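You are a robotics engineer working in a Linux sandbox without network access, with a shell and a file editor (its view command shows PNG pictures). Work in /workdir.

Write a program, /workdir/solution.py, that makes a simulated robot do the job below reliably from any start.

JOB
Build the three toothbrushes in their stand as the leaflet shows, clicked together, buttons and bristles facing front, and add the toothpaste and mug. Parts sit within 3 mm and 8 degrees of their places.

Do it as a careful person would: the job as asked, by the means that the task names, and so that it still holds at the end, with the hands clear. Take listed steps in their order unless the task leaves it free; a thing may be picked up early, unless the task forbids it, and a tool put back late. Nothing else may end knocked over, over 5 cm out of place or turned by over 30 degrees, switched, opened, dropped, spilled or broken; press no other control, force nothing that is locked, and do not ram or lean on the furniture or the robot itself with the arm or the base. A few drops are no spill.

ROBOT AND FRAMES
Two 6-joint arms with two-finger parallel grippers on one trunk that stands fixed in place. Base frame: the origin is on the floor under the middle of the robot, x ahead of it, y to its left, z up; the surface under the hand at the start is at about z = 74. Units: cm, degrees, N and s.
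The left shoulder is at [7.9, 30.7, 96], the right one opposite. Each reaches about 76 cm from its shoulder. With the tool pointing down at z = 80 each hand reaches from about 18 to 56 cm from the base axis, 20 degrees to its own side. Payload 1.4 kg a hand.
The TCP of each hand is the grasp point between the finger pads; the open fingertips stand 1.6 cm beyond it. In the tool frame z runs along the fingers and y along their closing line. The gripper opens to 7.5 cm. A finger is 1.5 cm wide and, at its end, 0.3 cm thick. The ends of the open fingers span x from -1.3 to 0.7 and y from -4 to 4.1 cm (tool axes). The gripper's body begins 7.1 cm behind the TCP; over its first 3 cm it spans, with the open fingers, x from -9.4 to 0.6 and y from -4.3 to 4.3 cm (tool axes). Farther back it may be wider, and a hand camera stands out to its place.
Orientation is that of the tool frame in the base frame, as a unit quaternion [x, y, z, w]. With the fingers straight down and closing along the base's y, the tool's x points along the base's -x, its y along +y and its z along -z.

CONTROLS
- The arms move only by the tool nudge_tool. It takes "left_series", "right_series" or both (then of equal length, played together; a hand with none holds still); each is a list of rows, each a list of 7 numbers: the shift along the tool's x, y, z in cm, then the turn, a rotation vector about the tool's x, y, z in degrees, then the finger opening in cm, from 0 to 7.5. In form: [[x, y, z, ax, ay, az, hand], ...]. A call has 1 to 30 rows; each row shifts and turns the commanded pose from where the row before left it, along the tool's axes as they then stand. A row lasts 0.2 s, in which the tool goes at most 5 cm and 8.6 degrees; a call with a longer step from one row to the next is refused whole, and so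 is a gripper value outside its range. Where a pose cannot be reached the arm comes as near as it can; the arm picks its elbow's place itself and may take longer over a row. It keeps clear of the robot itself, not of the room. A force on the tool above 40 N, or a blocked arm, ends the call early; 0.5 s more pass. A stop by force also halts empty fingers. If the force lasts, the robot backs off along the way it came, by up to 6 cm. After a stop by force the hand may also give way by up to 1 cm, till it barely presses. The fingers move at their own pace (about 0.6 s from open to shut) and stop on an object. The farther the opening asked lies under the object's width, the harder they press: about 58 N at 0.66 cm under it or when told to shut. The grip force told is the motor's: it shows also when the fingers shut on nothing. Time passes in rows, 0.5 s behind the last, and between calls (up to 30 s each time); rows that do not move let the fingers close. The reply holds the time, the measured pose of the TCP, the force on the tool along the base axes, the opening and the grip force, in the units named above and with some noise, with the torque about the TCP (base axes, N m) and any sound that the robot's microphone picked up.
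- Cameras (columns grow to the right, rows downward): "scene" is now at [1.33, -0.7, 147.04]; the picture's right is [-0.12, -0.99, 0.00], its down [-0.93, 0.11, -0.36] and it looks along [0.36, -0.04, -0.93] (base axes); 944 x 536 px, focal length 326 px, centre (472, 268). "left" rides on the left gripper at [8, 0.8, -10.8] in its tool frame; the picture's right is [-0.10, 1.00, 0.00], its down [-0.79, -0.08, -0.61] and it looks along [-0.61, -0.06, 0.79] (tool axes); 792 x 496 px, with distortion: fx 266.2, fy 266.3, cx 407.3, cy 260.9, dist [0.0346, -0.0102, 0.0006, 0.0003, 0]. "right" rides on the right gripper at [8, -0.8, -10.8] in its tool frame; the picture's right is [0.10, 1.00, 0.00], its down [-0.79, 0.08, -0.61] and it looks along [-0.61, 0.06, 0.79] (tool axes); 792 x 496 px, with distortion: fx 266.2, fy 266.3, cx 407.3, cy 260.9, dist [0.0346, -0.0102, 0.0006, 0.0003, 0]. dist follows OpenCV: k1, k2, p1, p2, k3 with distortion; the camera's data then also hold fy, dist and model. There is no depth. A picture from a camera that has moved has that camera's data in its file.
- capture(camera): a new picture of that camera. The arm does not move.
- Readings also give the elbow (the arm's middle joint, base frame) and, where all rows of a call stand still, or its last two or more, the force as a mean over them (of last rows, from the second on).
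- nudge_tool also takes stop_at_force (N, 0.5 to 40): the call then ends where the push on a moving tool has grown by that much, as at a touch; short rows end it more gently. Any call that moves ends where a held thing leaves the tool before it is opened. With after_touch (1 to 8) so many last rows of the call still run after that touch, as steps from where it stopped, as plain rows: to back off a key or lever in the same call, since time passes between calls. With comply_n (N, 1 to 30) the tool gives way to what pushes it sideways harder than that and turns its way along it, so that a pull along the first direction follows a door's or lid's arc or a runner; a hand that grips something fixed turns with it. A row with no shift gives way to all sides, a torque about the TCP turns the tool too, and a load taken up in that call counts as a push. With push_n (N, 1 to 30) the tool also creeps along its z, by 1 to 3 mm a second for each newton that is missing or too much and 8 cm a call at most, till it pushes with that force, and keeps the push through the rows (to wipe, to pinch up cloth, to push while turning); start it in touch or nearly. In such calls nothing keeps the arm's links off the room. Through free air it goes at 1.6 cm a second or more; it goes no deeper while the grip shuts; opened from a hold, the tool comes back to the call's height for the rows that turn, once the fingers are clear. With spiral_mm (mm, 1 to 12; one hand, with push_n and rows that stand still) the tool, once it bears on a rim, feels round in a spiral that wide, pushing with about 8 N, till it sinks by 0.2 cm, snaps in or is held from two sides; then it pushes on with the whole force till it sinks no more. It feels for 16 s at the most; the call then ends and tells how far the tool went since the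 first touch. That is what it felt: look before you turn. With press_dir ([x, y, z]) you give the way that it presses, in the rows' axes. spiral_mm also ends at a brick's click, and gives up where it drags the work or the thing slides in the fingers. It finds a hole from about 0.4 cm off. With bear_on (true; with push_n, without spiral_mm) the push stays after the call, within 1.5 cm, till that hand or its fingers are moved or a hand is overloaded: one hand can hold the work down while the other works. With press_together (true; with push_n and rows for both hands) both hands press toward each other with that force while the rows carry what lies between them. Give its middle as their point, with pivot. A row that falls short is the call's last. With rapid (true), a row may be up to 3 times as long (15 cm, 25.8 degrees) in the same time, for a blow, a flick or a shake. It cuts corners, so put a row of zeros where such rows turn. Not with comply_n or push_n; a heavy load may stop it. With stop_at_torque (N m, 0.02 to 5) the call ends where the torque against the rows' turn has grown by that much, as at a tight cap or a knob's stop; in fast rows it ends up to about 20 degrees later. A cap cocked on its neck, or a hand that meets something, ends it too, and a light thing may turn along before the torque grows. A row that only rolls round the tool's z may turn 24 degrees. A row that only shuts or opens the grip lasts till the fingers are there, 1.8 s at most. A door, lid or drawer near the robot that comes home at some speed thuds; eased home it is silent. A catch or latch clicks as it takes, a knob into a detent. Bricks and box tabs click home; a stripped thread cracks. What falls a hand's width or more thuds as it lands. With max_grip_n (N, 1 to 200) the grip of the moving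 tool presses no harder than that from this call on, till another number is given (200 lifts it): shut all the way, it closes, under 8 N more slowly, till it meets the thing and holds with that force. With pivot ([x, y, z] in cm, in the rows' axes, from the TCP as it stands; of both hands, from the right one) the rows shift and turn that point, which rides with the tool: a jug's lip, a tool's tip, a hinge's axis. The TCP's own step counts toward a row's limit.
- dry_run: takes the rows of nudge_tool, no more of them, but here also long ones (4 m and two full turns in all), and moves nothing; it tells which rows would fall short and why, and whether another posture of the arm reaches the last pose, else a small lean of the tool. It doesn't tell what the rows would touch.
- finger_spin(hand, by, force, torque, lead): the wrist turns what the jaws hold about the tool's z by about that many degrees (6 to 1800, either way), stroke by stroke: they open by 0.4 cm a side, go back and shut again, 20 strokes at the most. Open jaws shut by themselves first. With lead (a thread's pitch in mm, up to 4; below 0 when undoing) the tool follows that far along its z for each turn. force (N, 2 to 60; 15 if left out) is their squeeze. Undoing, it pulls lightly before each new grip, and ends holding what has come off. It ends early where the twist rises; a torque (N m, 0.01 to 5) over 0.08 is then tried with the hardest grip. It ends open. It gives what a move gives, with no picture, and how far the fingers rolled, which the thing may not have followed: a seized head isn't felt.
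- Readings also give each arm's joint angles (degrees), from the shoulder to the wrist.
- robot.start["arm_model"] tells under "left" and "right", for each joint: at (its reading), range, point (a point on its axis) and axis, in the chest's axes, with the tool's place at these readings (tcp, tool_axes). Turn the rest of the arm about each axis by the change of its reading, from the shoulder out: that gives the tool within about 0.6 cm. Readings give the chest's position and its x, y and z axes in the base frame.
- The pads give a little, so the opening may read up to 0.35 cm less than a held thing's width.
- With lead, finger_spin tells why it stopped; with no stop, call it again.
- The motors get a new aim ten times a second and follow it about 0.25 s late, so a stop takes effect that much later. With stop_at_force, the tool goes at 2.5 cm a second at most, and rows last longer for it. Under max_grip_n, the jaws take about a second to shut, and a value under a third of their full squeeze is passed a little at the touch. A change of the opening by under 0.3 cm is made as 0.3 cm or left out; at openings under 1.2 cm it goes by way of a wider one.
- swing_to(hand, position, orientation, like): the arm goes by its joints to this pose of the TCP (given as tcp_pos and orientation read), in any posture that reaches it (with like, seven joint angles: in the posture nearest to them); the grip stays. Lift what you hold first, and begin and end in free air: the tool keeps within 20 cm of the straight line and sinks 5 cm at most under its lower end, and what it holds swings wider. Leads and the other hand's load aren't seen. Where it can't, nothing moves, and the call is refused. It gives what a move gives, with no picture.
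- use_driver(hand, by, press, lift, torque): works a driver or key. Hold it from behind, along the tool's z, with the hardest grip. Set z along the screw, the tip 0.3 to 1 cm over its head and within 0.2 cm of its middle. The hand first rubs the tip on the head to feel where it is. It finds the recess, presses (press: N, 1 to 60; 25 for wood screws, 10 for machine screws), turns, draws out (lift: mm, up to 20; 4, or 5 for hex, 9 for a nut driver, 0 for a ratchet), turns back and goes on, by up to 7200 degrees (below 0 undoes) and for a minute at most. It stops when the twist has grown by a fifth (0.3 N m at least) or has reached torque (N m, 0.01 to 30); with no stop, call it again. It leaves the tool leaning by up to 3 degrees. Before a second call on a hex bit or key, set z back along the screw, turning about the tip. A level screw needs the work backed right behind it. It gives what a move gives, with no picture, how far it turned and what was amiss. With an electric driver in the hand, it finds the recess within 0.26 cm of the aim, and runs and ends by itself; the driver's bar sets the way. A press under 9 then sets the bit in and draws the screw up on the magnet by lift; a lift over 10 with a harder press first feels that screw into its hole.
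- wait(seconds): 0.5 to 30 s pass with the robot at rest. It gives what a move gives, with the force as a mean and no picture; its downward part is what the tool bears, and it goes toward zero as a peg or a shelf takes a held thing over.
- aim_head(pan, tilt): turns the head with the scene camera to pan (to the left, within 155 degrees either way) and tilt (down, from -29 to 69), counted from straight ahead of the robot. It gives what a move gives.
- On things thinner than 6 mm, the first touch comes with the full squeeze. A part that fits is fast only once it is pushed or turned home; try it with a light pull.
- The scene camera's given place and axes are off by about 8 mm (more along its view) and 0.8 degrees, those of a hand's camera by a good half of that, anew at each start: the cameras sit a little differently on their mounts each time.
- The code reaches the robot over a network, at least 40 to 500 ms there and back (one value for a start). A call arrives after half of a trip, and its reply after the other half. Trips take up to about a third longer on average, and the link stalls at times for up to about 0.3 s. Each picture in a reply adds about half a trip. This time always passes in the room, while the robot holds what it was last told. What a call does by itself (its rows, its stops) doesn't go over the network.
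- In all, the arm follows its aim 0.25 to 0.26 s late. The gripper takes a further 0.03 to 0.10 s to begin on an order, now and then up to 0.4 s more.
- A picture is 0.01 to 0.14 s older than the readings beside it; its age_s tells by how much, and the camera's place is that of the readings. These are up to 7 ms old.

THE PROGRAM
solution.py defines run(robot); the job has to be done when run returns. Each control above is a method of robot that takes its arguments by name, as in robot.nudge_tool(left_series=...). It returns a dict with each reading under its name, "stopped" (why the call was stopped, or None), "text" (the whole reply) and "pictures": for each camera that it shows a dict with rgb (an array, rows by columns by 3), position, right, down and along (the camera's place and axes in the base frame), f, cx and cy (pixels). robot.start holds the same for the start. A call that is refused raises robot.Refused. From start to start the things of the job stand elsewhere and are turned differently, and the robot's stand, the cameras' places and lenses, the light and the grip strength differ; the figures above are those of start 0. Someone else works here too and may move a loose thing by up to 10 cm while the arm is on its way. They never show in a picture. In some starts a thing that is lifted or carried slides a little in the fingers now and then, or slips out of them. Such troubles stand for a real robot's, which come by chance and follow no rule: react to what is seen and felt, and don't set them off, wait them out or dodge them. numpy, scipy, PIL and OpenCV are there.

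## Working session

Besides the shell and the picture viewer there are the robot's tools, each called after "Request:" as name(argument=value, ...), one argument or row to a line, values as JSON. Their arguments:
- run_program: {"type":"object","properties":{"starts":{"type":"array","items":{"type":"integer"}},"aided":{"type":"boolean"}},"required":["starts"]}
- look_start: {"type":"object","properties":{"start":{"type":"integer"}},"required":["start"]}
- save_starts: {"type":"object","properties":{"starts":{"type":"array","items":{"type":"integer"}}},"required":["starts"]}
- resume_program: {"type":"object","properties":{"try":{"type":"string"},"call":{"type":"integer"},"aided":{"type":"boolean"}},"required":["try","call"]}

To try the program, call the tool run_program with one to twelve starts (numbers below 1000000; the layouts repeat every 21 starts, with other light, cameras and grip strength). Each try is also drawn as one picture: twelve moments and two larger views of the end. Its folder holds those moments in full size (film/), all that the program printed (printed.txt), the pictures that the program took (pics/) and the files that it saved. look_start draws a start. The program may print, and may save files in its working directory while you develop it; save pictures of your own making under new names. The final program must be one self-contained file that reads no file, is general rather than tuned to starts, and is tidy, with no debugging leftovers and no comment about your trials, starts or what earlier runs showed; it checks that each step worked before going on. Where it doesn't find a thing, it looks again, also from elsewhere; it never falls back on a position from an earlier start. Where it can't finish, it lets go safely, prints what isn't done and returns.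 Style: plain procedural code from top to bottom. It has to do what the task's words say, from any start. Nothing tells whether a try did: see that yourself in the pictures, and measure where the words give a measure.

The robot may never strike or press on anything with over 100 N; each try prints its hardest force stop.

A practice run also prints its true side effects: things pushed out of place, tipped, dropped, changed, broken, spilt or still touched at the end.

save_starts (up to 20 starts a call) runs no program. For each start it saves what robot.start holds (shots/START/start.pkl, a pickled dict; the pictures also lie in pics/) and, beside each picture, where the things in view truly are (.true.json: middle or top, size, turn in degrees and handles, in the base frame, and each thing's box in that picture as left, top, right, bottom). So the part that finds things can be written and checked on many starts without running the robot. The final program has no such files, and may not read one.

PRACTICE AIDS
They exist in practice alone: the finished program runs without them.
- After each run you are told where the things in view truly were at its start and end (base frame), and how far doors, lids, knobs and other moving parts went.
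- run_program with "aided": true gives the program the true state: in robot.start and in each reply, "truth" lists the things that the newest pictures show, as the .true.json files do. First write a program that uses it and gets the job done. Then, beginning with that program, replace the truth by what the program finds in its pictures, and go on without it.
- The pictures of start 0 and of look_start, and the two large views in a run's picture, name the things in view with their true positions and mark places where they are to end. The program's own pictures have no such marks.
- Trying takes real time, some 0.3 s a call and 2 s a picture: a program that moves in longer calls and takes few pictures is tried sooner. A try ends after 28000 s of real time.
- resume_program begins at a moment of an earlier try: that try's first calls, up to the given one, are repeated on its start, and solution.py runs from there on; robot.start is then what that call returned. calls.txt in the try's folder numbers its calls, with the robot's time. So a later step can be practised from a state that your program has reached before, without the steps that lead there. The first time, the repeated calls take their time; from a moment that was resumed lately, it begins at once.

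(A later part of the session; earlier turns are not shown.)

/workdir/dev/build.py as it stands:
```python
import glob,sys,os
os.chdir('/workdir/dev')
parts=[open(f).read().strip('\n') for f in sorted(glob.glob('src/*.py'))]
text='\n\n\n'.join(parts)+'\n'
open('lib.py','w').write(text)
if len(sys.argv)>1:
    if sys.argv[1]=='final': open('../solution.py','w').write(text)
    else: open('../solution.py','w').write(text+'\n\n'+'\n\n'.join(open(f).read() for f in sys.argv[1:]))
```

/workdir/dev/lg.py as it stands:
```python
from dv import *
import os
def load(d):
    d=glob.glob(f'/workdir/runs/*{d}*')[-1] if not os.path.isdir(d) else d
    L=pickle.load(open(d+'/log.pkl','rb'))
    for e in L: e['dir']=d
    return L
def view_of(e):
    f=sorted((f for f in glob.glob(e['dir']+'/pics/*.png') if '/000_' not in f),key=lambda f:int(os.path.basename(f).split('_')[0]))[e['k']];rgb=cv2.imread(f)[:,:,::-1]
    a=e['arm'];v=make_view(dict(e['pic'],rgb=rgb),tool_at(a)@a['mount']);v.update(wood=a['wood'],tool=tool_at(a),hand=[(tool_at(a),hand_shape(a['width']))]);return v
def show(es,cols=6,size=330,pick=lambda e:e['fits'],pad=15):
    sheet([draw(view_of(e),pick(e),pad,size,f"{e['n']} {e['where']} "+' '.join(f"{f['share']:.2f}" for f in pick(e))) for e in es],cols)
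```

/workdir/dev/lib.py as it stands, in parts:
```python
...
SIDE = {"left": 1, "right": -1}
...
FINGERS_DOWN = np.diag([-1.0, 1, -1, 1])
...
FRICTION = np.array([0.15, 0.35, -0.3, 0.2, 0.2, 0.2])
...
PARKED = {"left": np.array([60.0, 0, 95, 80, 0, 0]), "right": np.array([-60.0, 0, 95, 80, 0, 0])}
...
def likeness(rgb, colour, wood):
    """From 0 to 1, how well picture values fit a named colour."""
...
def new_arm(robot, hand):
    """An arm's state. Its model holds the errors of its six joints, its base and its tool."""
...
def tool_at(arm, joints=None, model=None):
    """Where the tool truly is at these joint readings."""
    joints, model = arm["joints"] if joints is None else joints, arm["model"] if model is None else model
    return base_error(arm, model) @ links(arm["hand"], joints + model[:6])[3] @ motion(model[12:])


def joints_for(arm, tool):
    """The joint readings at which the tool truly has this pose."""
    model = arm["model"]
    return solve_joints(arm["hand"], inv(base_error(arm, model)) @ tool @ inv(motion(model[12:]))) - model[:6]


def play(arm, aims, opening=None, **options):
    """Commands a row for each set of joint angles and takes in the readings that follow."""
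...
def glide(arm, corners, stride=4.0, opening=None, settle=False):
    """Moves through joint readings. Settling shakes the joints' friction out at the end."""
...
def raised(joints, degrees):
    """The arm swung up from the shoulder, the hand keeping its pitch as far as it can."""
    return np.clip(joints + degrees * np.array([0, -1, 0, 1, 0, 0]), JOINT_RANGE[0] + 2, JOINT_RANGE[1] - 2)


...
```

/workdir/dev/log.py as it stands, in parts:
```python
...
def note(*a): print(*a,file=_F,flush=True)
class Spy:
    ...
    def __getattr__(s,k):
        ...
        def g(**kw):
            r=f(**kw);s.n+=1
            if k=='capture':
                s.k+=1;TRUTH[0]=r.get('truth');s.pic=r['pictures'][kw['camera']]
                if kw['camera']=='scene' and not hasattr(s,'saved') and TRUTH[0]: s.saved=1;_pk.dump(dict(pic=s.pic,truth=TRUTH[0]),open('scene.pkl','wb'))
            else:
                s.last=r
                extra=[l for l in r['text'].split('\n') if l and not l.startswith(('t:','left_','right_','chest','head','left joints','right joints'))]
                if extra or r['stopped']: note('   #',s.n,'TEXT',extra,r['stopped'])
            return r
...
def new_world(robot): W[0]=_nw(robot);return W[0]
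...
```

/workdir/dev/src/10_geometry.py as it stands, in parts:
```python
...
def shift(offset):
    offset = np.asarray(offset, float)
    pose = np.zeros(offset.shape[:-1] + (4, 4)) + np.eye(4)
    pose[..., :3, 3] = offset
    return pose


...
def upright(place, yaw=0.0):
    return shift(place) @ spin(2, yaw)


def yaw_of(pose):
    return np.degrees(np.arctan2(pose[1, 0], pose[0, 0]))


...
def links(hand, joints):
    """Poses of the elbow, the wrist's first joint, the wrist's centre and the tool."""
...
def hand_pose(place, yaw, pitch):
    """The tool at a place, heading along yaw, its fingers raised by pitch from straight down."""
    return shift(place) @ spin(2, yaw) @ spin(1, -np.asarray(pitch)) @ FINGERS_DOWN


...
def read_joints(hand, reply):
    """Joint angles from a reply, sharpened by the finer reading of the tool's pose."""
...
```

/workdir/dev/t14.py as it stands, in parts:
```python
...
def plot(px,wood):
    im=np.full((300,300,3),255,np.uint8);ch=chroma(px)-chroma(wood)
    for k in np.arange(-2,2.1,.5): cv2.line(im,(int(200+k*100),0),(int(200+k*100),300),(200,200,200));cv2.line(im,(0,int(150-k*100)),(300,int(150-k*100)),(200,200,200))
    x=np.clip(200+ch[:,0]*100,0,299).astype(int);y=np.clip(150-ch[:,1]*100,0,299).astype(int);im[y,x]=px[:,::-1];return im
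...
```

```bash
cd /workdir/dev; cat > t23.py <<'E'
from lg import *
L=load('012_start24');M=load('012_start39')
es=[e for e in L if 237<e['n']<252][:6]
h=[e for e in M if any(f['by']=='see_part' for f in e['fits'])]
print([(e['n'],round(e['fits'][0]['share'],2)) for e in h])
es+=[e for e in M if 160<e['n']<175][:6]+[e for e in M if 190<e['n']<215][:6]
show(es,6,300,lambda e:[f for f in e['fits'] if f['by'] in('see_part','see_load')],40)
E
python3 t23.py
```

```text
[(36, np.float64(0.95)), (38, np.float64(0.96)), (40, np.float64(0.91)), (60, np.float64(0.95)), (62, np.float64(0.84)), (64, np.float64(0.76)), (84, np.float64(0.93)), (86, np.float64(0.95)), (88, np.float64(0.93)), (109, np.float64(0.74)), (111, np.float64(0.78)), (113, np.float64(0.58)), (134, np.float64(0.94)), (136, np.float64(0.9)), (138, np.float64(0.89)), (165, np.float64(0.48)), (167, np.float64(0.32)), (169, np.float64(0.52)), (206, np.float64(0.93)), (208, np.float64(0.77)), (210, np.float64(0.75)), (238, np.float64(0.9)), (240, np.float64(0.78)), (242, np.float64(0.7)), (270, np.float64(1.0)), (272, np.float64(0.92)), (274, np.float64(0.94)), (297, np.float64(0.49)), (299, np.float64(0.47)), (301, np.float64(0.53))]
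```

View /workdir/dev/a.png

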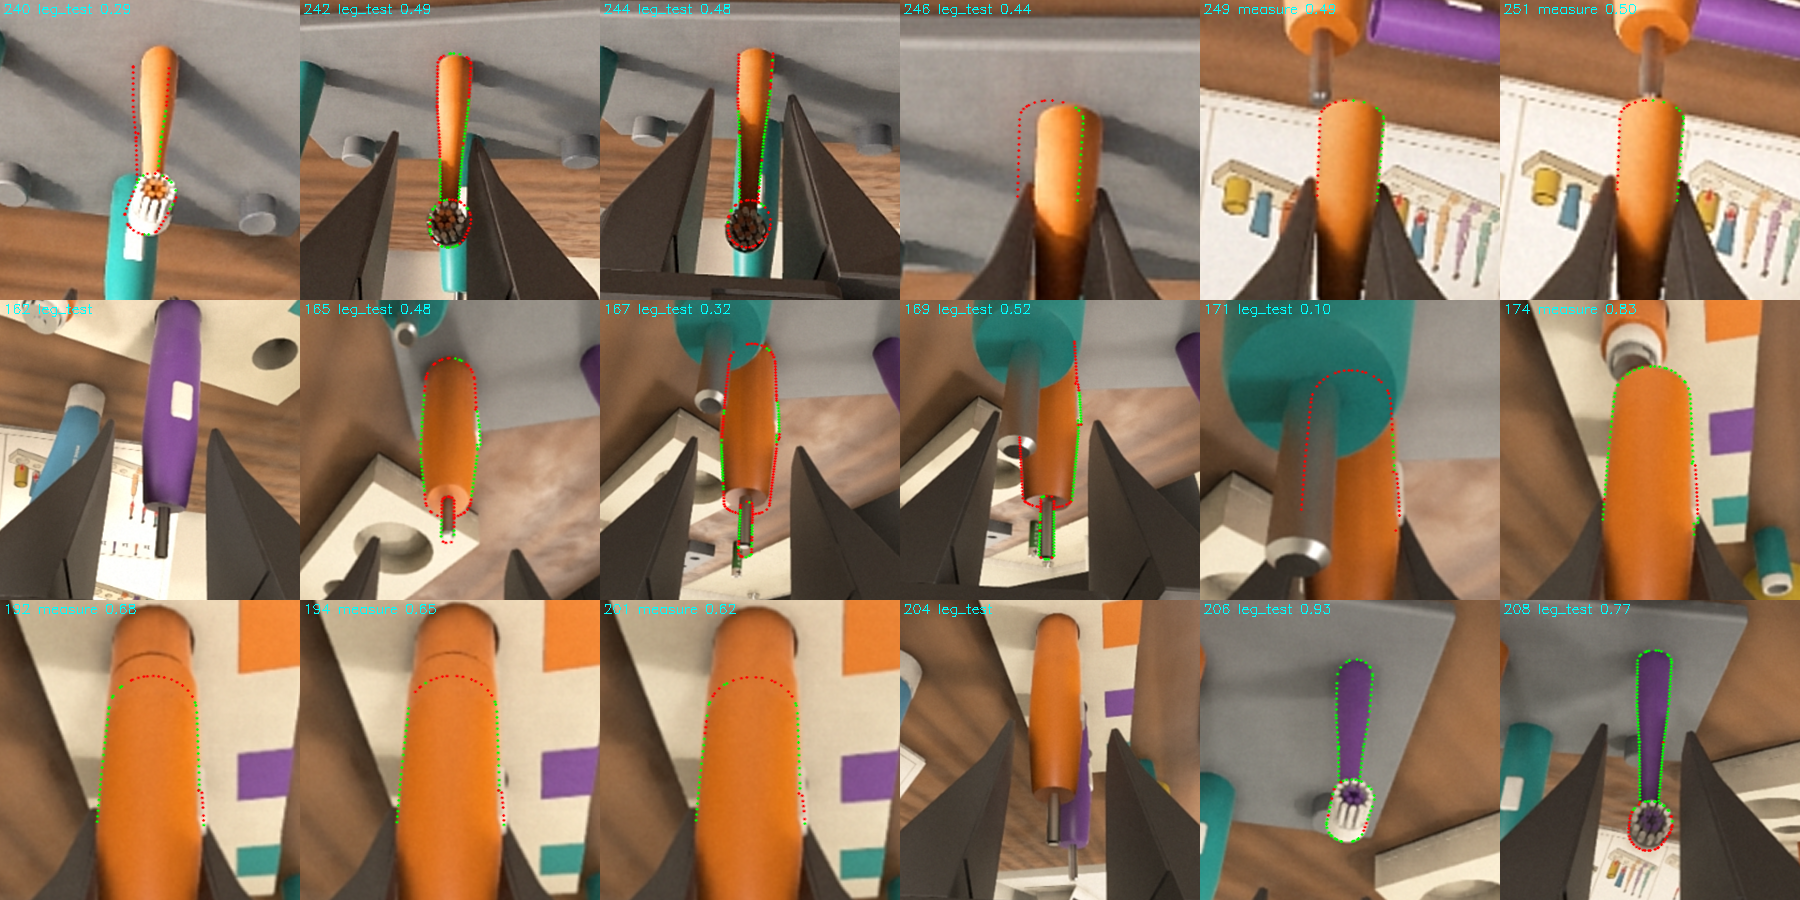

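```bash
cd /workdir/dev; cat > e4.py <<'E'
def run(robot):
    world=new_world(robot);arms=world['arms']={h:new_arm(robot,h) for h in SIDE}
    rng=np.random.default_rng(1);D=[]
    for h,P in(('left',hand_pose([48,15,95],-15,30)),('right',hand_pose([58,-5,97],40,44))):
        a=arms[h];q0=joints_for(a,P);glide(a,[raised(q0,10),q0]);base=a['aim'].copy()
        down=joints_for(a,shift([0,0,-1])@P)-q0;note(h,q0,'down',down)
        sg=np.where(abs(down)>.15,np.sign(down),1);F=abs(FRICTION)
        def rec(tag,r):
            q=a['joints'].copy();r2=robot.wait(seconds=1.0);q2=read_joints(h,r2);a['joints']=q2
            D.append((h,tag,a['aim'].copy(),q,q2))
        for tag in('none','dith','big','uni','unislow'):
            for k in range(10):
                aim=base+joints_for(a,shift(rng.normal(0,.15,3))@P)-q0
                if tag=='none': rows=list(np.linspace(a['aim'],aim,5)[1:])
                if tag=='dith': rows=list(np.linspace(a['aim'],aim,5)[1:])+list(aim+(np.linspace(3,0,9)*(-1)**np.arange(9))[:,None]*FRICTION)
                if tag=='big': rows=list(aim+(np.linspace(5,0,16)*(-1)**np.arange(16))[:,None]*FRICTION)
                if tag=='uni': rows=[aim-sg*F*x for x in(3,3,3,2,1,0,0)]
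                if tag=='unislow': rows=[aim-sg*F*x for x in(4,4,4,3,2,1.4,1,.6,.3,.1,0,0)]
                rec(tag,play(a,rows))
        for j in range(3):
          for x in list(np.linspace(0,4,5))+list(np.linspace(4,-4,13))[1:]+list(np.linspace(-4,0,7))[1:]:
            if j==0:
                play(a,[base+sg*F*x]*2);D.append((h,'loop',a['aim'].copy(),a['joints'].copy(),a['joints'].copy()))
        glide(a,[raised(q0,10),PARKED[h]])
    _pk.dump(D,open('fine.pkl','wb'))
E
sed -i "s/if l and not l.startswith(('t:',/if l and not l.startswith(('t:','stops so far',/" log.py; python3 build.py e4.py log.py
```

```text
(no output)
```

Request:
run_program(
  starts=[24,39],
  aided=true,
)

```text
start 24: the program ran to its end; ended at 500 s after 250 calls; force stops 0; side effects: none; picture: runs/013_start24/film.png
truly, at the start (base frame, cm): toothbrush stand middle [46.8, -2.4, 75.4], turned -83.0 degrees; battery sleeve middle [61.3, 13.0, 76.4], turned 161.0 degrees; toothbrush battery middle [25.5, 11.6, 76.5], turned -44.0 degrees; battery sleeve middle [49.6, 40.8, 76.4], turned 60.0 degrees; toothbrush battery middle [31.3, 24.9, 76.5], turned 168.0 degrees; battery sleeve middle [56.8, 28.7, 76.4], turned 133.0 degrees; toothbrush battery middle [55.8, 6.1, 76.5], turned 105.0 degrees; toothpaste tube middle [35.7, 43.3, 80.3], turned -147.0 degrees; tooth mug middle [47.3, 25.1, 78.2], turned 7.0 degrees; motor unit middle [47.0, -36.3, 80.0], turned -92.0 degrees; brush head middle [39.6, -42.5, 78.5], turned -92.0 degrees; motor unit middle [46.8, -42.8, 80.0], turned -92.0 degrees; brush head middle [40.1, -29.5, 78.5], turned -92.0 degrees; motor unit middle [47.3, -29.8, 80.0], turned -92.0 degrees; brush head middle [39.8, -36.0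, 78.5], turned -92.0 degrees; peg board middle [43.5, -36.2, 75.3], turned -92.0 degrees
truly, at the end (base frame, cm): toothbrush stand middle [46.8, -2.4, 75.4], turned -83.0 degrees; battery sleeve middle [61.3, 13.0, 76.4], turned 161.0 degrees; toothbrush battery middle [25.5, 11.6, 76.5], turned -44.0 degrees; battery sleeve middle [49.6, 40.8, 76.4], turned 60.0 degrees; toothbrush battery middle [31.3, 24.9, 76.5], turned 168.0 degrees; battery sleeve middle [56.8, 28.7, 76.4], turned 133.0 degrees; toothbrush battery middle [55.8, 6.1, 76.5], turned 105.0 degrees; toothpaste tube middle [35.7, 43.3, 80.3], turned -147.0 degrees; tooth mug middle [47.3, 25.1, 78.2], turned 7.0 degrees; motor unit middle [47.0, -36.3, 80.0], turned -92.0 degrees; brush head middle [39.6, -42.5, 78.5], turned -92.0 degrees; motor unit middle [46.8, -42.8, 80.0], turned -92.0 degrees; brush head middle [40.1, -29.5, 78.5], turned -92.0 degrees; motor unit middle [47.3, -29.8, 80.0], turned -92.0 degrees; brush head middle [39.8, -36.0, 78.5], turned -92.0 degrees; peg board middle [43.5, -36.2, 75.3], turned -92.0 degrees

start 39: the program ran to its end; ended at 547 s after 250 calls; force stops 0; side effects: none; picture: runs/013_start39/film.png
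truly, at the start (base frame, cm): toothbrush stand middle [42.6, -1.2, 75.4], turned -100.0 degrees; battery sleeve middle [39.9, 20.2, 76.4], turned 33.0 degrees; toothbrush battery middle [27.6, 32.6, 76.5], turned -130.0 degrees; battery sleeve middle [57.5, 21.4, 76.4], turned 29.0 degrees; toothbrush battery middle [57.5, 11.5, 76.5], turned -78.0 degrees; battery sleeve middle [67.9, 31.0, 76.4], turned -120.0 degrees; toothbrush battery middle [27.0, 1.4, 76.5], turned 3.0 degrees; toothpaste tube middle [56.2, -0.2, 80.3], turned -107.0 degrees; tooth mug middle [40.0, 27.1, 78.2], turned -89.0 degrees; motor unit middle [45.9, -30.0, 80.0], turned -53.0 degrees; brush head middle [44.0, -39.5, 78.5], turned -53.0 degrees; motor unit middle [49.8, -35.2, 80.0], turned -53.0 degrees; brush head middle [36.2, -29.1, 78.5], turned -53.0 degrees; motor unit middle [42.0, -24.8, 80.0], turned -53.0 degrees; brush head middle [40.1, -34.3, 78.5], turned -53.0 degrees; cell block middle [31.0, 12.0, 74.9], turned -90.0 degrees
truly, at the end (base frame, cm): toothbrush stand middle [42.6, -1.2, 75.4], turned -100.0 degrees; battery sleeve middle [39.9, 20.2, 76.4], turned 33.0 degrees; toothbrush battery middle [27.6, 32.6, 76.5], turned -130.0 degrees; battery sleeve middle [57.5, 21.4, 76.4], turned 29.0 degrees; toothbrush battery middle [57.5, 11.5, 76.5], turned -78.0 degrees; battery sleeve middle [67.9, 31.0, 76.4], turned -120.0 degrees; toothbrush battery middle [27.0, 1.4, 76.5], turned 3.0 degrees; toothpaste tube middle [56.2, -0.2, 80.3], turned -107.0 degrees; tooth mug middle [40.0, 27.1, 78.2], turned -89.0 degrees; motor unit middle [45.9, -30.0, 80.0], turned -53.0 degrees; brush head middle [44.0, -39.5, 78.5], turned -53.0 degrees; motor unit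 middle [49.8, -35.2, 80.0], turned -53.0 degrees; brush head middle [36.2, -29.1, 78.5], turned -53.0 degrees; motor unit middle [42.0, -24.8, 80.0], turned -53.0 degrees; brush head middle [40.1, -34.3, 78.5], turned -53.0 degrees; peg board middle [43.1, -32.1, 75.3], turned -53.0 degrees
```

```bash
cd /workdir/dev; cat > t24.py <<'E'
from dv import *
for s in(24,39):
  D=pickle.load(open(f'../runs/013_start{s}/fine.pkl','rb'));print(open(f'../runs/013_start{s}/notes.txt').read())
  for h in SIDE:
    for tag in('none','dith','big','uni','unislow'):
        d=[x for x in D if x[:2]==(h,tag)][1:];aim,q,q2=[np.array([x[i] for x in d]) for i in(2,3,4)]
        P=lambda j:links(h,j)[3][:,:3,3]
        print(s,h,tag.ljust(8),'sd mm',10*(P(q)-P(aim)).std(0),'after',10*(P(q2)-P(aim)).std(0),'creep',10*(P(q2)-P(q)).mean(0),'lag',(aim-q).mean(0),'sd',(aim-q).std(0))
import matplotlib;matplotlib.use('Agg');import matplotlib.pyplot as p
f,ax=p.subplots(4,6,figsize=(18,10))
for i,(s,h) in enumerate([(s,h) for s in(24,39) for h in SIDE]):
    D=pickle.load(open(f'../runs/013_start{s}/fine.pkl','rb'));d=[x for x in D if x[:2]==(h,'loop')];aim,q=[np.array([x[i] for x in d]) for i in(2,3)]
    for j in range(6): ax[i,j].plot(aim[:,j]-aim[0,j],q[:,j]-aim[0,j],'.-');ax[i,j].grid()
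p.tight_layout();p.savefig('a.png',dpi=80)
E
python3 t24.py
```

```text
left [-20.18  20.72  89.13  40.25   2.59   4.49] down [ 0.    0.28  1.91 -2.18  0.    0.  ]
right [23.28 41.28 58.81 37.14 11.53 12.19] down [ 0.   -0.13  2.49 -2.36  0.    0.  ]
real 322 cpu 1

24 left none     sd mm [0.81 0.56 1.17] after [0.79 0.58 1.17] creep [-0.    0.01 -0.07] lag [-0.07 -0.05  0.16 -0.36  0.22  0.07] sd [0.08 0.21 0.26 0.18 0.06 0.12]
24 left dith     sd mm [0.52 0.51 0.69] after [0.5  0.44 0.62] creep [0.06 0.08 0.02] lag [-0.01 -0.03 -0.32  0.15  0.06  0.09] sd [0.07 0.09 0.18 0.08 0.07 0.04]
24 left big      sd mm [0.55 0.39 0.65] after [0.56 0.35 0.65] creep [ 0.03  0.08 -0.05] lag [-0.03 -0.   -0.39  0.13  0.1   0.14] sd [0.06 0.15 0.22 0.14 0.09 0.05]
24 left uni      sd mm [0.54 0.42 0.75] after [0.44 0.41 0.71] creep [ 0.06  0.03 -0.02] lag [ 0.06  0.39 -0.43  0.43  0.21  0.28] sd [0.09 0.18 0.19 0.21 0.1  0.1 ]
24 left unislow  sd mm [0.63 0.3  0.69] after [0.64 0.28 0.69] creep [-0.01  0.07 -0.03] lag [-0.06  0.36 -0.78  0.88  0.28  0.46] sd [0.06 0.09 0.18 0.25 0.09 0.1 ]
24 right none     sd mm [0.94 0.76 3.01] after [0.88 0.64 2.91] creep [-0.04  0.1  -0.09] lag [ 0.12 -0.36  0.32 -0.06 -0.05  0.11] sd [0.11 0.3  0.2  0.18 0.08 0.07]
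24 right dith     sd mm [0.55 0.49 1.03] after [0.48 0.44 0.93] creep [ 0.02 -0.06 -0.07] lag [-0.16 -0.21  0.15 -0.04  0.14  0.12] sd [0.06 0.12 0.18 0.17 0.13 0.07]
24 right big      sd mm [0.79 0.31 1.35] after [0.77 0.26 1.27] creep [-0.07  0.11  0.03] lag [-0.19 -0.09 -0.13  0.25  0.1   0.17] sd [0.06 0.19 0.39 0.23 0.11 0.08]
24 right uni      sd mm [0.5  0.54 0.66] after [0.52 0.42 0.79] creep [-0.09  0.17  0.16] lag [0.03 0.08 0.04 0.26 0.07 0.25] sd [0.07 0.13 0.21 0.17 0.2  0.12]
24 right unislow  sd mm [0.41 0.38 1.  ] after [0.4  0.31 1.01] creep [-0.   -0.02 -0.11] lag [-0.   -0.02  0.33  0.06  0.14  0.34] sd [0.04 0.07 0.21 0.19 0.07 0.07]
left [-20.18  20.72  89.13  40.25   2.59   4.49] down [ 0.    0.28  1.91 -2.18  0.    0.  ]
right [23.28 41.28 58.81 37.14 11.53 12.19] down [ 0.   -0.13  2.49 -2.36  0.    0.  ]
real 334 cpu 1

39 left none     sd mm [0.65 0.61 1.33] after [0.64 0.58 1.35] creep [ 0.02  0.08 -0.07] lag [-0.05 -0.03  0.04 -0.26  0.18 -0.09] sd [0.08 0.19 0.29 0.21 0.08 0.12]
39 left dith     sd mm [0.56 0.62 0.83] after [0.54 0.63 0.82] creep [ 0.01 -0.05  0.02] lag [-0.1  -0.04 -0.26  0.11  0.    0.01] sd [0.08 0.15 0.22 0.17 0.11 0.11]
39 left big      sd mm [0.39 0.78 0.57] after [0.39 0.74 0.52] creep [-0.01 -0.03  0.02] lag [-0.08  0.04 -0.54  0.26  0.03  0.08] sd [0.09 0.09 0.11 0.16 0.04 0.1 ]
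39 left uni      sd mm [0.98 0.52 0.71] after [0.98 0.53 0.69] creep [-0.03  0.02 -0.08] lag [ 0.01  0.37 -0.6   0.57  0.25  0.25] sd [0.1  0.21 0.29 0.18 0.15 0.11]
39 left unislow  sd mm [0.79 0.46 0.89] after [0.77 0.45 0.9 ] creep [-0.03  0.03 -0.12] lag [-0.21  0.34 -0.63  0.82  0.38  0.55] sd [0.07 0.15 0.23 0.27 0.06 0.13]
39 right none     sd mm [0.79 0.64 2.72] after [0.69 0.58 2.61] creep [-0.21  0.17 -0.35] lag [ 0.13 -0.16  0.14 -0.05 -0.02 -0.03] sd [0.08 0.29 0.27 0.26 0.06 0.08]
39 right dith     sd mm [0.66 1.05 2.41] after [0.55 0.76 2.09] creep [ 0.07 -0.2  -0.11] lag [-0.2  -0.3   0.38 -0.25  0.19  0.08] sd [0.12 0.26 0.29 0.2  0.08 0.08]
39 right big      sd mm [0.81 0.91 1.77] after [0.87 0.57 1.89] creep [-0.07  0.08 -0.07] lag [-0.19 -0.03 -0.37  0.37  0.13  0.19] sd [0.08 0.23 0.39 0.26 0.1  0.12]
39 right uni      sd mm [0.57 0.42 1.05] after [0.57 0.38 0.8 ] creep [-0.02  0.   -0.23] lag [-0.    0.43 -0.48  0.56  0.16  0.32] sd [0.05 0.2  0.38 0.27 0.12 0.08]
39 right unislow  sd mm [0.56 0.56 1.32] after [0.53 0.54 1.26] creep [-0.04  0.03 -0.02] lag [ 0.   -0.01  0.3   0.03  0.2   0.31] sd [0.05 0.19 0.41 0.29 0.05 0.08]Traceback (most recent call last):
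  File "/workdir/dev/t24.py", line 9, in <module>
    import matplotlib;matplotlib.use('Agg');import matplotlib.pyplot as p
    ^^^^^^^^^^^^^^^^^
ModuleNotFoundError: No module named 'matplotlib'
```

```bash
cd /workdir/dev; cat > t24.py <<'E'
from dv import *
D=pickle.load(open(f'../runs/013_start39/fine.pkl','rb'))
for h in SIDE:
  d=[x for x in D if x[:2]==(h,'loop')];aim,q=[np.array([x[i] for x in d]) for i in(2,3)]
  if h=='left':
    for a,b in zip(aim,q): print(a-aim[0],b-aim[0])
  d=[x for x in D if x[:2]==(h,'unislow')];aim,q,q2=[np.array([x[i] for x in d]) for i in(2,3,4)]
  for a,b,c in zip(aim,q,q2): print(h,a-aim.mean(0),a-b,c-b)
E
python3 t24.py
```

```text
[0. 0. 0. 0. 0. 0.] [ 0.29  0.04  0.57 -1.18 -0.39 -0.68]
[ 0.15  0.35  0.3  -0.2   0.2   0.2 ] [ 0.36  0.04  0.88 -1.36 -0.1  -0.7 ]
[ 0.3  0.7  0.6 -0.4  0.4  0.4] [ 0.64  0.47  1.06 -1.35 -0.09 -0.32]
[ 0.45  1.05  0.9  -0.6   0.6   0.6 ] [ 0.71  0.99  1.22 -1.11  0.18 -0.13]
[ 0.6  1.4  1.2 -0.8  0.8  0.8] [ 0.91  1.33  1.34 -1.26  0.15 -0.06]
[ 0.5   1.17  1.   -0.67  0.67  0.67] [ 0.73  1.27  1.35 -1.26  0.32  0.33]
[ 0.4   0.93  0.8  -0.53  0.53  0.53] [ 0.88  1.31  1.15 -1.36  0.33  0.09]
[ 0.3  0.7  0.6 -0.4  0.4  0.4] [ 0.69  1.26  0.99 -1.02  0.24  0.08]
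[ 0.2   0.47  0.4  -0.27  0.27  0.27] [ 0.5   1.25  0.95 -1.02  0.3  -0.11]
[ 0.1   0.23  0.2  -0.13  0.13  0.13] [ 0.56  0.56  1.18 -1.35  0.03 -0.19]
[0. 0. 0. 0. 0. 0.] [ 0.34  0.53  0.96 -1.1   0.05 -0.2 ]
[-0.1  -0.23 -0.2   0.13 -0.13 -0.13] [ 0.25  0.25  0.92 -0.98 -0.17 -0.46]
[-0.2  -0.47 -0.4   0.27 -0.27 -0.27] [ 0.23 -0.18  0.78 -1.1  -0.3  -0.51]
[-0.3 -0.7 -0.6  0.4 -0.4 -0.4] [ 0.08 -0.22  0.38 -0.57 -0.3  -0.49]
[-0.4  -0.93 -0.8   0.53 -0.53 -0.53] [ 0.08 -0.57  0.29 -0.68 -0.69 -1.  ]
[-0.5  -1.17 -1.    0.67 -0.67 -0.67] [-0.07 -0.58  0.08 -0.38 -0.7  -0.99]
[-0.6 -1.4 -1.2  0.8 -0.8 -0.8] [-0.18 -0.94  0.07 -0.32 -0.87 -1.03]
[-0.5  -1.17 -1.    0.67 -0.67 -0.67] [-0.14 -0.91  0.08 -0.55 -0.8  -1.01]
[-0.4  -0.93 -0.8   0.53 -0.53 -0.53] [-0.05 -0.85 -0.13 -0.35 -0.83 -1.05]
[-0.3 -0.7 -0.6  0.4 -0.4 -0.4] [ 0.03 -0.72 -0.15 -0.57 -0.91 -0.8 ]
[-0.2  -0.47 -0.4   0.27 -0.27 -0.27] [ 0.05 -0.6   0.04 -0.69 -0.7  -0.77]
[-0.1  -0.23 -0.2   0.13 -0.13 -0.13] [-0.   -0.6   0.49 -0.94 -0.39 -0.67]
[0. 0. 0. 0. 0. 0.] [ 0.25 -0.32  0.92 -1.22 -0.21 -0.58]
left [-0.2   0.67 -0.34 -0.33  0.1   0.18] [ 0.07  0.09 -0.43  0.73  0.06  0.33] [0. 0. 0. 0. 0. 0.]
left [ 0.55 -0.14  0.29 -0.17 -0.27 -0.48] [-0.27  0.4  -0.42  0.36  0.41  0.62] [ 0.01  0.01  0.01 -0.    0.   -0.  ]
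left [ 0.02 -0.51  0.73 -0.22 -0.01 -0.01] [-0.1   0.56 -0.51  0.48  0.38  0.42] [-0.    0.01  0.02 -0.02  0.    0.  ]
left [-0.12 -0.21 -0.14  0.36  0.06  0.1 ] [-0.17  0.4  -0.75  0.97  0.31  0.26] [ 0.01  0.01  0.01 -0.    0.   -0.  ]
left [ 0.02 -0.23  0.12  0.11 -0.01 -0.01] [-0.25  0.41 -0.63  0.66  0.48  0.53] [ 0.    0.01  0.   -0.01 -0.    0.  ]
left [-0.14 -0.27  0.44 -0.17  0.07  0.12] [-0.11  0.29 -0.71  0.86  0.3   0.57] [-0.    0.02 -0.01  0.02  0.    0.  ]
left [-0.23  0.1  -0.01 -0.07  0.12  0.2 ] [-0.18  0.05 -0.28  0.75  0.34  0.59] [ 0.01 -0.01  0.04 -0.   -0.01 -0.  ]
left [ 0.09  0.39 -0.77  0.38 -0.04 -0.08] [-0.25  0.43 -1.09  1.28  0.48  0.71] [ 0.    0.02  0.01 -0.01 -0.    0.  ]
left [-0.06  0.14 -0.37  0.23  0.03  0.05] [-0.29  0.37 -0.81  1.06  0.4   0.55] [-0.05  0.02 -0.01  0.02  0.08  0.01]
left [ 0.08  0.07  0.05 -0.12 -0.04 -0.07] [-0.27  0.14 -0.44  0.95  0.36  0.69] [ 0.01  0.01  0.01 -0.    0.   -0.  ]
right [ 0.08 -0.5   1.4  -0.92 -0.05 -0.06] [-0.05 -0.    0.48 -0.11  0.26  0.22] [ 0.    0.01  0.   -0.   -0.    0.  ]
right [-0.34  0.96 -1.68  0.77  0.23  0.25] [-0.08  0.07 -0.14  0.33  0.17  0.43] [ 0.02 -0.    0.    0.   -0.06 -0.01]
right [-0.08  0.08  0.19 -0.26  0.06  0.06] [ 0.02  0.34 -0.2   0.35  0.27  0.31] [ 0.    0.01  0.   -0.   -0.    0.  ]
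right [ 0.07  0.18 -0.42  0.23 -0.05 -0.06] [ 0.02 -0.01  0.31  0.26  0.23  0.33] [ 0.01  0.    0.01  0.   -0.   -0.  ]
right [ 0.08 -0.29  0.52 -0.25 -0.05 -0.06] [-0.01 -0.07  0.61 -0.15  0.15  0.23] [ 0.   -0.    0.01  0.01  0.   -0.  ]
right [-0.02 -0.03 -0.    0.03  0.01  0.01] [-0.02  0.18 -0.1   0.23  0.21  0.39] [0. 0. 0. 0. 0. 0.]
right [ 0.04 -0.87  1.5  -0.63 -0.03 -0.03] [-0.05 -0.25  0.76 -0.26  0.2   0.37] [0. 0. 0. 0. 0. 0.]
right [-0.06  0.25 -0.97  0.73  0.04  0.05] [ 0.11 -0.27  0.39 -0.24  0.09  0.17] [ 0.03 -0.01 -0.01  0.   -0.06 -0.01]
right [ 0.01 -0.15  0.24 -0.09 -0.01 -0.01] [ 0.05 -0.18  1.02 -0.48  0.23  0.26] [ 0.   -0.01  0.01  0.01  0.   -0.  ]
right [ 0.22  0.36 -0.78  0.39 -0.15 -0.16] [-0.01  0.05  0.04  0.21  0.27  0.32] [ 0.01  0.    0.01  0.   -0.   -0.  ]
```

```bash
cd /workdir/dev; cat > t25.py <<'E'
from lg import *
rows=[]
for d in('012_start24','012_start39'):
    L=load(d);prev=None
    for e in L:
        f=[f for f in e['fits'] if f['by']=='see_seat']
        if not f: prev=None;continue
        a=e['arm'];t=tool_at(a);true=f[0]['prior']@inv(f[0]['pose'])@t
        cur=np.array([tool_at(a,a['aim'])[:3,3],tool_at(a,e['read'])[:3,3],t[:3,3],true[:3,3]]);F=upright([0,0,0],yaw_of(t@FINGERS_DOWN))[:3,:3]
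        if prev is not None and norm(cur[0]-prev[0][0])<.6 and e['n']-prev[1]==2 and e['load'][0] in('sleeve','battery','motor','head','mug','tube'): rows.append((cur-prev[0])@F)
        prev=(cur,e['n'])
r=10*np.array(rows);print(len(r));N='aim read pic true'.split()
for i in range(4):
    for j in range(i): print(N[i],N[j],(r[:,i]-r[:,j]).std(0))
print(np.c_[r[:,0],r[:,2],r[:,3]])
E
python3 t25.py
```

```text
48
read aim [0.95 0.88 1.72]
pic aim [0.86 0.78 1.63]
pic read [0.37 0.58 0.42]
true aim [0.9  0.83 1.65]
true read [0.5  0.6  0.47]
true pic [0.4  0.48 0.22]
[[-1.77  0.23  0.85 -2.35  0.77  2.9  -2.22  0.37  2.9 ]
 [ 0.52 -0.12 -2.04  2.49 -0.56 -3.17  2.42  0.39 -3.3 ]
 [ 1.03  0.54  1.63  2.49  0.69  2.43  2.82  1.34  2.56]
 [-1.17 -1.13 -1.37 -1.34 -1.4  -1.73 -1.36 -1.25 -1.99]
 [ 0.78 -0.62 -0.6   0.24 -0.46 -0.63  0.32 -0.25 -0.49]
 [ 0.58 -0.42 -0.18  1.18 -1.07 -0.05  1.07 -0.7  -0.08]
 [ 1.35  1.55  3.19  2.4   1.95  4.19  2.72  1.    4.35]
 [-2.1   0.49 -1.13 -2.45  0.85 -1.4  -2.8   1.51 -1.58]
 [-0.62  0.13  2.24  0.3  -0.02  4.2   0.24  0.04  4.26]
 [-0.54  0.11 -2.25 -0.98 -0.43 -2.31 -1.09 -0.19 -2.23]
 [ 1.53  0.43  1.69  1.64  1.55 -0.92  1.49  1.28 -1.16]
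 [ 1.4  -1.82  0.96  0.42 -2.42 -0.8   1.3  -1.98 -0.63]
 [ 0.27  0.23  2.1   2.14 -1.05  5.96  1.36 -1.76  5.84]
 [-0.78  1.74 -4.1  -2.24  2.99 -6.25 -1.73  3.5  -5.88]
 [ 0.62  0.62  2.32  1.79  1.26  5.66  1.45  1.81  5.49]
 [-1.17 -1.06 -2.88 -1.89  0.45 -2.99 -2.25  0.5  -2.87]
 [ 0.49 -1.24  0.06  1.4  -2.26  3.47  1.57 -2.49  3.46]
 [-1.05  1.38 -3.22 -1.61  2.33 -4.61 -1.48  2.32 -4.56]
 [ 0.88 -0.91 -1.9   0.9  -0.26 -1.74  0.6  -0.17 -1.57]
 [ 1.46 -1.5  -1.2   1.45 -2.62 -2.54  1.48 -1.84 -2.09]
 [ 1.16  2.23  2.3   2.65  2.28  5.3   2.74  2.35  5.07]
 [-2.43  0.11 -2.72 -2.48 -0.04 -2.9  -2.6   0.6  -2.51]
 [ 0.68 -0.99 -0.57  1.02  0.1   2.95  1.11  0.14  2.83]
 [-0.82 -0.28 -1.49 -0.46 -0.31 -1.92 -1.4  -0.72 -2.09]
 [ 0.42  0.4   1.14 -0.02 -0.56  1.59  1.02  0.14  2.09]
 [-3.71  0.34  1.05 -3.57 -0.35  0.72 -3.49  0.22  0.64]
 [-0.49  0.05  0.8  -0.03 -0.46  1.4   0.12 -0.11  1.38]
 [ 0.09 -1.99  2.4   1.11 -3.85  3.25  1.12 -3.47  3.34]
 [-0.64  1.6  -0.99 -1.63  2.95 -1.2  -1.48  2.66 -1.08]
 [ 0.93 -0.55 -1.94  0.84 -0.52 -2.92  0.6  -0.71 -2.98]
 [ 0.32  0.04  1.07  1.8   0.26  1.96  1.94  0.75  2.01]
 [-2.51  0.73 -0.13 -2.74  1.35 -1.36 -2.46  1.24 -1.63]
 [-0.1  -0.46  1.97 -0.21 -0.13  2.12 -0.33 -0.56  2.49]
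 [-0.95 -0.15  0.98 -0.85 -0.35  2.5  -1.03  0.01  2.73]
 [ 0.02  0.02 -5.32  0.53  0.35 -1.14  0.58  0.27 -0.77]
 [ 0.72 -1.15  1.18  1.8  -2.65  1.04  1.42 -3.08  1.34]
 [-0.97  1.8  -0.16 -2.88  3.01  1.9  -2.66  3.16  1.77]
 [ 3.48 -3.23 -1.17  3.63 -4.3  -3.63  3.42 -4.46 -3.82]
 [ 0.01  1.24  2.51  0.62  1.53  2.89  0.53  1.31  2.82]
 [-0.48 -0.15 -0.32 -0.81 -0.73  1.66 -0.55 -0.06  1.63]
 [-0.21 -1.13 -5.38  0.44 -1.09 -6.98  1.34 -1.98 -7.05]
 [-1.78  0.66  1.96 -2.2   1.    2.72 -3.18  1.57  2.47]
 [ 0.61  0.31  3.71  0.94  0.12  5.32  0.31  0.64  5.64]
 [ 0.48 -0.17 -2.08  1.15  1.02 -0.88  1.61  0.51 -0.98]
 [-0.7  -0.66 -1.11  0.01 -0.76  0.27  0.07 -1.43  0.85]
 [-0.71  0.76 -1.91 -1.88 -0.25 -2.51 -1.71  0.64 -2.9 ]
 [-2.95  0.9  -1.92 -4.14  1.   -0.89 -4.3   0.53 -0.85]
 [ 1.08  0.36 -1.15  2.04  0.62 -1.7   2.69  0.88 -1.65]]
```

```bash
cd /workdir/dev; cat > t26.py <<'E'
from lg import *
L=load('012_start24');M=load('012_start39')
def prof(e,k,frac):
    v=view_of(e);f=[f for f in e['fits'] if f['by'] in('see_part','see_load')][0];px=f['line']['pixels'];y=int(np.percentile(px[:,1],frac));xs=np.arange(int(px[:,0].min())-4,int(px[:,0].max())+14,k)
    print(e['n'],'wood',v['wood'])
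    for x in xs:
        c=v['rgb'][y,x];lv=np.log((c+4)/v['wood']);r=lv[0]-lv[1]+.29;b=lv[2]-lv[1]-.31
        print('  ',c.astype(int),f"hue {np.degrees(np.arctan2(b,r))%360:.0f} str {np.hypot(r,b):.2f} light {lv[1]:.2f} like {likeness(c,'orange',v['wood']):.2f}")
prof([e for e in L if e['n']==246][0],2,50);prof([e for e in M if e['n']==165][0],3,50)
E
python3 t26.py; grep -n "snap\|PUSH 32\|^==\|blocked" ../runs/012_start24/notes.txt ../runs/012_start39/notes.txt | cut -c19-150 | grep -v "sleeve\|battery\|mug\|tube"
```

```text
246 wood [137.38  99.41  68.3 ]
   [158 143 136] hue 15 str 0.07 light 0.39 like 0.00
   [156 140 131] hue 1 str 0.07 light 0.37 like 0.00
   [157 142 131] hue 349 str 0.07 light 0.38 like 0.00
   [157 140 131] hue 1 str 0.08 light 0.37 like 0.00
   [154 137 128] hue 360 str 0.08 light 0.35 like 0.00
   [154 134 124] hue 355 str 0.10 light 0.33 like 0.00
   [161 126  97] hue 318 str 0.28 light 0.27 like 0.00
   [253 199 133] hue 302 str 0.39 light 0.71 like 0.00
   [255 194 120] hue 300 str 0.47 light 0.69 like 0.00
   [255 187 109] hue 301 str 0.53 light 0.65 like 0.00
   [252 171  91] hue 302 str 0.65 light 0.57 like 0.06
   [254 158  73] hue 302 str 0.80 light 0.49 like 0.51
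   [253 145  55] hue 301 str 1.00 light 0.40 like 1.00
   [239 126  38] hue 299 str 1.22 light 0.27 like 1.00
   [212 105  30] hue 301 str 1.28 light 0.09 like 1.00
   [173  84  27] hue 304 str 1.18 light -0.12 like 0.79
   [141  72  27] hue 306 str 1.03 light -0.27 like 0.44
   [127  63  25] hue 310 str 1.00 light -0.39 like 0.00
   [129  68  31] hue 311 str 0.88 light -0.32 like 0.00
   [125  83  65] hue 335 str 0.40 light -0.13 like 0.00
   [68 61 57] hue 2 str 0.07 light -0.42 like 0.00
   [70 64 63] hue 45 str 0.07 light -0.38 like 0.00
165 wood [144.28 106.05  75.9 ]
   [98 69 46] hue 312 str 0.47 light -0.37 like 0.00
   [105  73  49] hue 313 str 0.48 light -0.32 like 0.00
   [165  95  47] hue 309 str 0.82 light -0.07 like 0.00
   [178  89  24] hue 299 str 1.35 light -0.13 like 1.00
   [175  87  18] hue 295 str 1.54 light -0.15 like 1.00
   [179  89  18] hue 295 str 1.56 light -0.13 like 1.00
   [181  88  19] hue 297 str 1.52 light -0.14 like 1.00
   [188  93  23] hue 298 str 1.42 light -0.09 like 1.00
   [197 100  27] hue 298 str 1.35 light -0.02 like 1.00
   [208 110  33] hue 299 str 1.25 light 0.07 like 1.00
   [214 113  33] hue 298 str 1.28 light 0.10 like 1.00
   [221 117  33] hue 297 str 1.31 light 0.13 like 1.00
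   [224 119  33] hue 297 str 1.32 light 0.15 like 1.00
   [228 123  36] hue 297 str 1.27 light 0.18 like 1.00
   [219 135  72] hue 308 str 0.74 light 0.27 like 0.05
   [173 132 102] hue 318 str 0.33 light 0.25 like 0.00
   [175 136 108] hue 319 str 0.30 light 0.28 like 0.00
   [181 139 112] hue 322 str 0.30 light 0.30 like 0.00
   [184 143 115] hue 321 str 0.29 light 0.33 like 0.00
   [182 140 113] hue 322 str 0.30 light 0.31 like 0.00
4/notes.txt:91:== motor purple right turn 105 pitch 30 final True call 132
4/notes.txt:116:   # 159 TEXT ['stops so far: 1', 'stopped in row 7 (right hand): the arm was blocked; the commanded pose is now the
4/notes.txt:123:== motor orange right turn -180 pitch 20 final True call 163
4/notes.txt:178:   # 199 TEXT ['heard: snap', 'stops so far: 1'] None
4/notes.txt:182:   # 201 TEXT ['stops so far: 2', 'stopped in row 7 (right hand): the arm was blocked; the commanded pose is now the
4/notes.txt:183:  PUSH 32 [-0.06  0.11 -0.17] dq [-0.02 -0.91  2.11 -1.65  0.06 -0.09] F [-1.9, -0.2, 0.4]
4/notes.txt:189:== head purple right turn 90 pitch 30 final True call 205
4/notes.txt:232:  PUSH 32 [ -4.45  -2.55 -10.19] dq [-0.08  8.46  5.54  1.74  2.38 -0.62] F [-0.8, -0.5, 7.6]
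4/notes.txt:239:== head orange right turn 90 pitch 30 final True call 237
4/notes.txt:278:   # 263 TEXT ['heard: snap', 'stops so far: 2'] None
4/notes.txt:282:   # 265 TEXT ['stops so far: 3', 'stopped in row 6 (right hand): the arm was blocked; the commanded pose is now the
4/notes.txt:283:  PUSH 32 [-0.69 -0.32 -1.2 ] dq [ 0.09  0.48  1.35  0.24 -0.07 -0.26] F [-1.3, 0.1, 3.1]
9/notes.txt:91:== motor purple right turn 105 pitch 30 final True call 132
9/notes.txt:114:   # 157 TEXT ['heard: snap'] None
9/notes.txt:116:   # 158 TEXT ['stops so far: 1', 'stopped in row 7 (right hand): the arm was blocked; the commanded pose is now the
9/notes.txt:117:  PUSH 32 [-0.05  0.14 -0.24] dq [ 0.22  0.37 -0.12 -0.14 -0.22 -0.01] F [0.3, 1.2, 3.4]
9/notes.txt:123:== motor orange right turn 165 pitch 20 final True call 162
9/notes.txt:180:   # 199 TEXT ['heard: snap', 'stops so far: 1'] None
9/notes.txt:182:   # 200 TEXT ['stops so far: 2', 'stopped in row 7 (right hand): the arm was blocked; the commanded pose is now the
9/notes.txt:183:  PUSH 32 [-0.02  0.14 -0.14] dq [ 0.12 -0.17  0.63 -0.58  0.04 -0.08] F [-0.6, -0.7, 3.5]
9/notes.txt:189:== head purple right turn 90 pitch 30 final True call 204
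9/notes.txt:227:   # 229 TEXT ['heard: snap', 'stops so far: 2'] None
9/notes.txt:231:   # 231 TEXT ['stops so far: 3', 'stopped in row 4 (right hand): the arm was blocked; the commanded pose is now the
9/notes.txt:232:  PUSH 32 [-0.23 -0.18 -1.15] dq [ 0.41  1.    0.64 -0.15 -0.87  0.08] F [0.6, 1.4, 3.3]
9/notes.txt:238:== head orange right turn 90 pitch 20 final True call 235
9/notes.txt:277:   # 261 TEXT ['heard: snap', 'stops so far: 3'] None
9/notes.txt:281:   # 263 TEXT ['stops so far: 4', 'stopped in row 7 (right hand): the arm was blocked; the commanded pose is now the
9/notes.txt:282:  PUSH 32 [-0.42 -0.23 -1.21] dq [ 0.37  0.62  1.53 -0.71 -0.33  0.24] F [-0.4, 0.8, 2.4]
```

```bash
cd /workdir/dev; awk '/^== tube/,0' ../runs/012_start39/notes.txt | grep -v "#" | cut -c1-150 | head -14;  awk '/^== tube/,0' ../runs/012_start24/notes.txt | grep -v "#" | cut -c1-150 | head -9; cat > t23.py <<'E'
from lg import *
L=load('012_start24');M=load('012_start39')
es=[e for e in L if e['n']>305][:6]+[e for e in M if e['n']>295][:6]
show(es,6,300,lambda e:[f for f in e['fits'] if f['by'] in('see_part','see_load')],40)
E
python3 t23.py
```

```text
== tube None right turn 0 pitch 37 final True call 294
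  see 0.49 89 [-0.  0.  0.] moved [ 0.24 -0.16  0.34 -0.07  0.25  1.98]
  see 0.47 82 [-0.06 -0.07  0.06] moved [-0.06 -0.07  0.06 -0.06  0.17  0.82]
  see 0.53 101 [-0.13 -0.11  0.08] moved [-0.07 -0.04  0.02  0.05  0.27  1.56]
  width 1.26 off [-0.18 -0.13 -0.31]
   gripped 0.44 69 foot [-0.04 -0.1  -0.01] rot [-0.63  0.19 -1.11]
   true [-0.32  0.42] foot 74.0 tilt 1 yaw 174
   hover 0.34 53 foot [-0.06 -0.1  -0.09] rot [-0.57 -0.07 -1.55]
     seat 0.85 117 [0.18 0.09 0.01] MISS [ 0.02 -0.61  1.9 ] true [ 0.16 -0.42] foot 78.6 tilt 0 yaw 175
   hover 0.28 43 foot [ 0.24 -0.   -0.05] rot [ 0.08 -0.63 -2.7 ]
     seat 0.88 92 [ 0.15  0.14 -0.  ] MISS [ 0.42 -0.02  0.63] true [0.17 0.09] foot 77.3 tilt 1 yaw 176
   hover 0.28 43 foot [ 0.28  0.   -0.02] rot [ 0.07 -0.75 -2.32]
     seat 0.89 77 [ 0.13  0.14 -0.01] MISS [-0.03 -0.04  0.57] true [-0.24  0.12] foot 77.2 tilt 1 yaw 177
   hover 0.26 41 foot [ 0.28  0.01 -0.05] rot [ 0.13 -0.71 -2.78]
== tube None left turn -80 pitch 44 final True call 305
  see 0.65 102 [ 0. -0.  0.] moved [ 0.07  0.07  0.11 -0.66 -0.35  0.39]
  see 0.7 129 [-0.13 -0.05 -0.01] moved [-0.07  0.12 -0.01 -0.06 -0.08  1.73]
  see 0.63 118 [-0.19 -0.07  0.07] moved [-0.03  0.05  0.08 -0.1  -0.05  6.93]
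  width 4.16 off [-0.03  0.02  0.01]
   gripped 0.43 60 foot [ 0.33 -0.05 -0.33] rot [ 0.47  0.43 -2.93]
   true [ 0.35 -0.41] foot 74.0 tilt 1 yaw 172
   hover 0.43 61 foot [-0.24  0.14  0.04] rot [ 0.72  0.82 -0.16]
     seat 0.88 94 [ 0.2  -0.03  0.12] MISS [-0.23  0.39  2.  ] true [ 0.2  -0.07] foot 78.5 tilt 1 yaw 171
```

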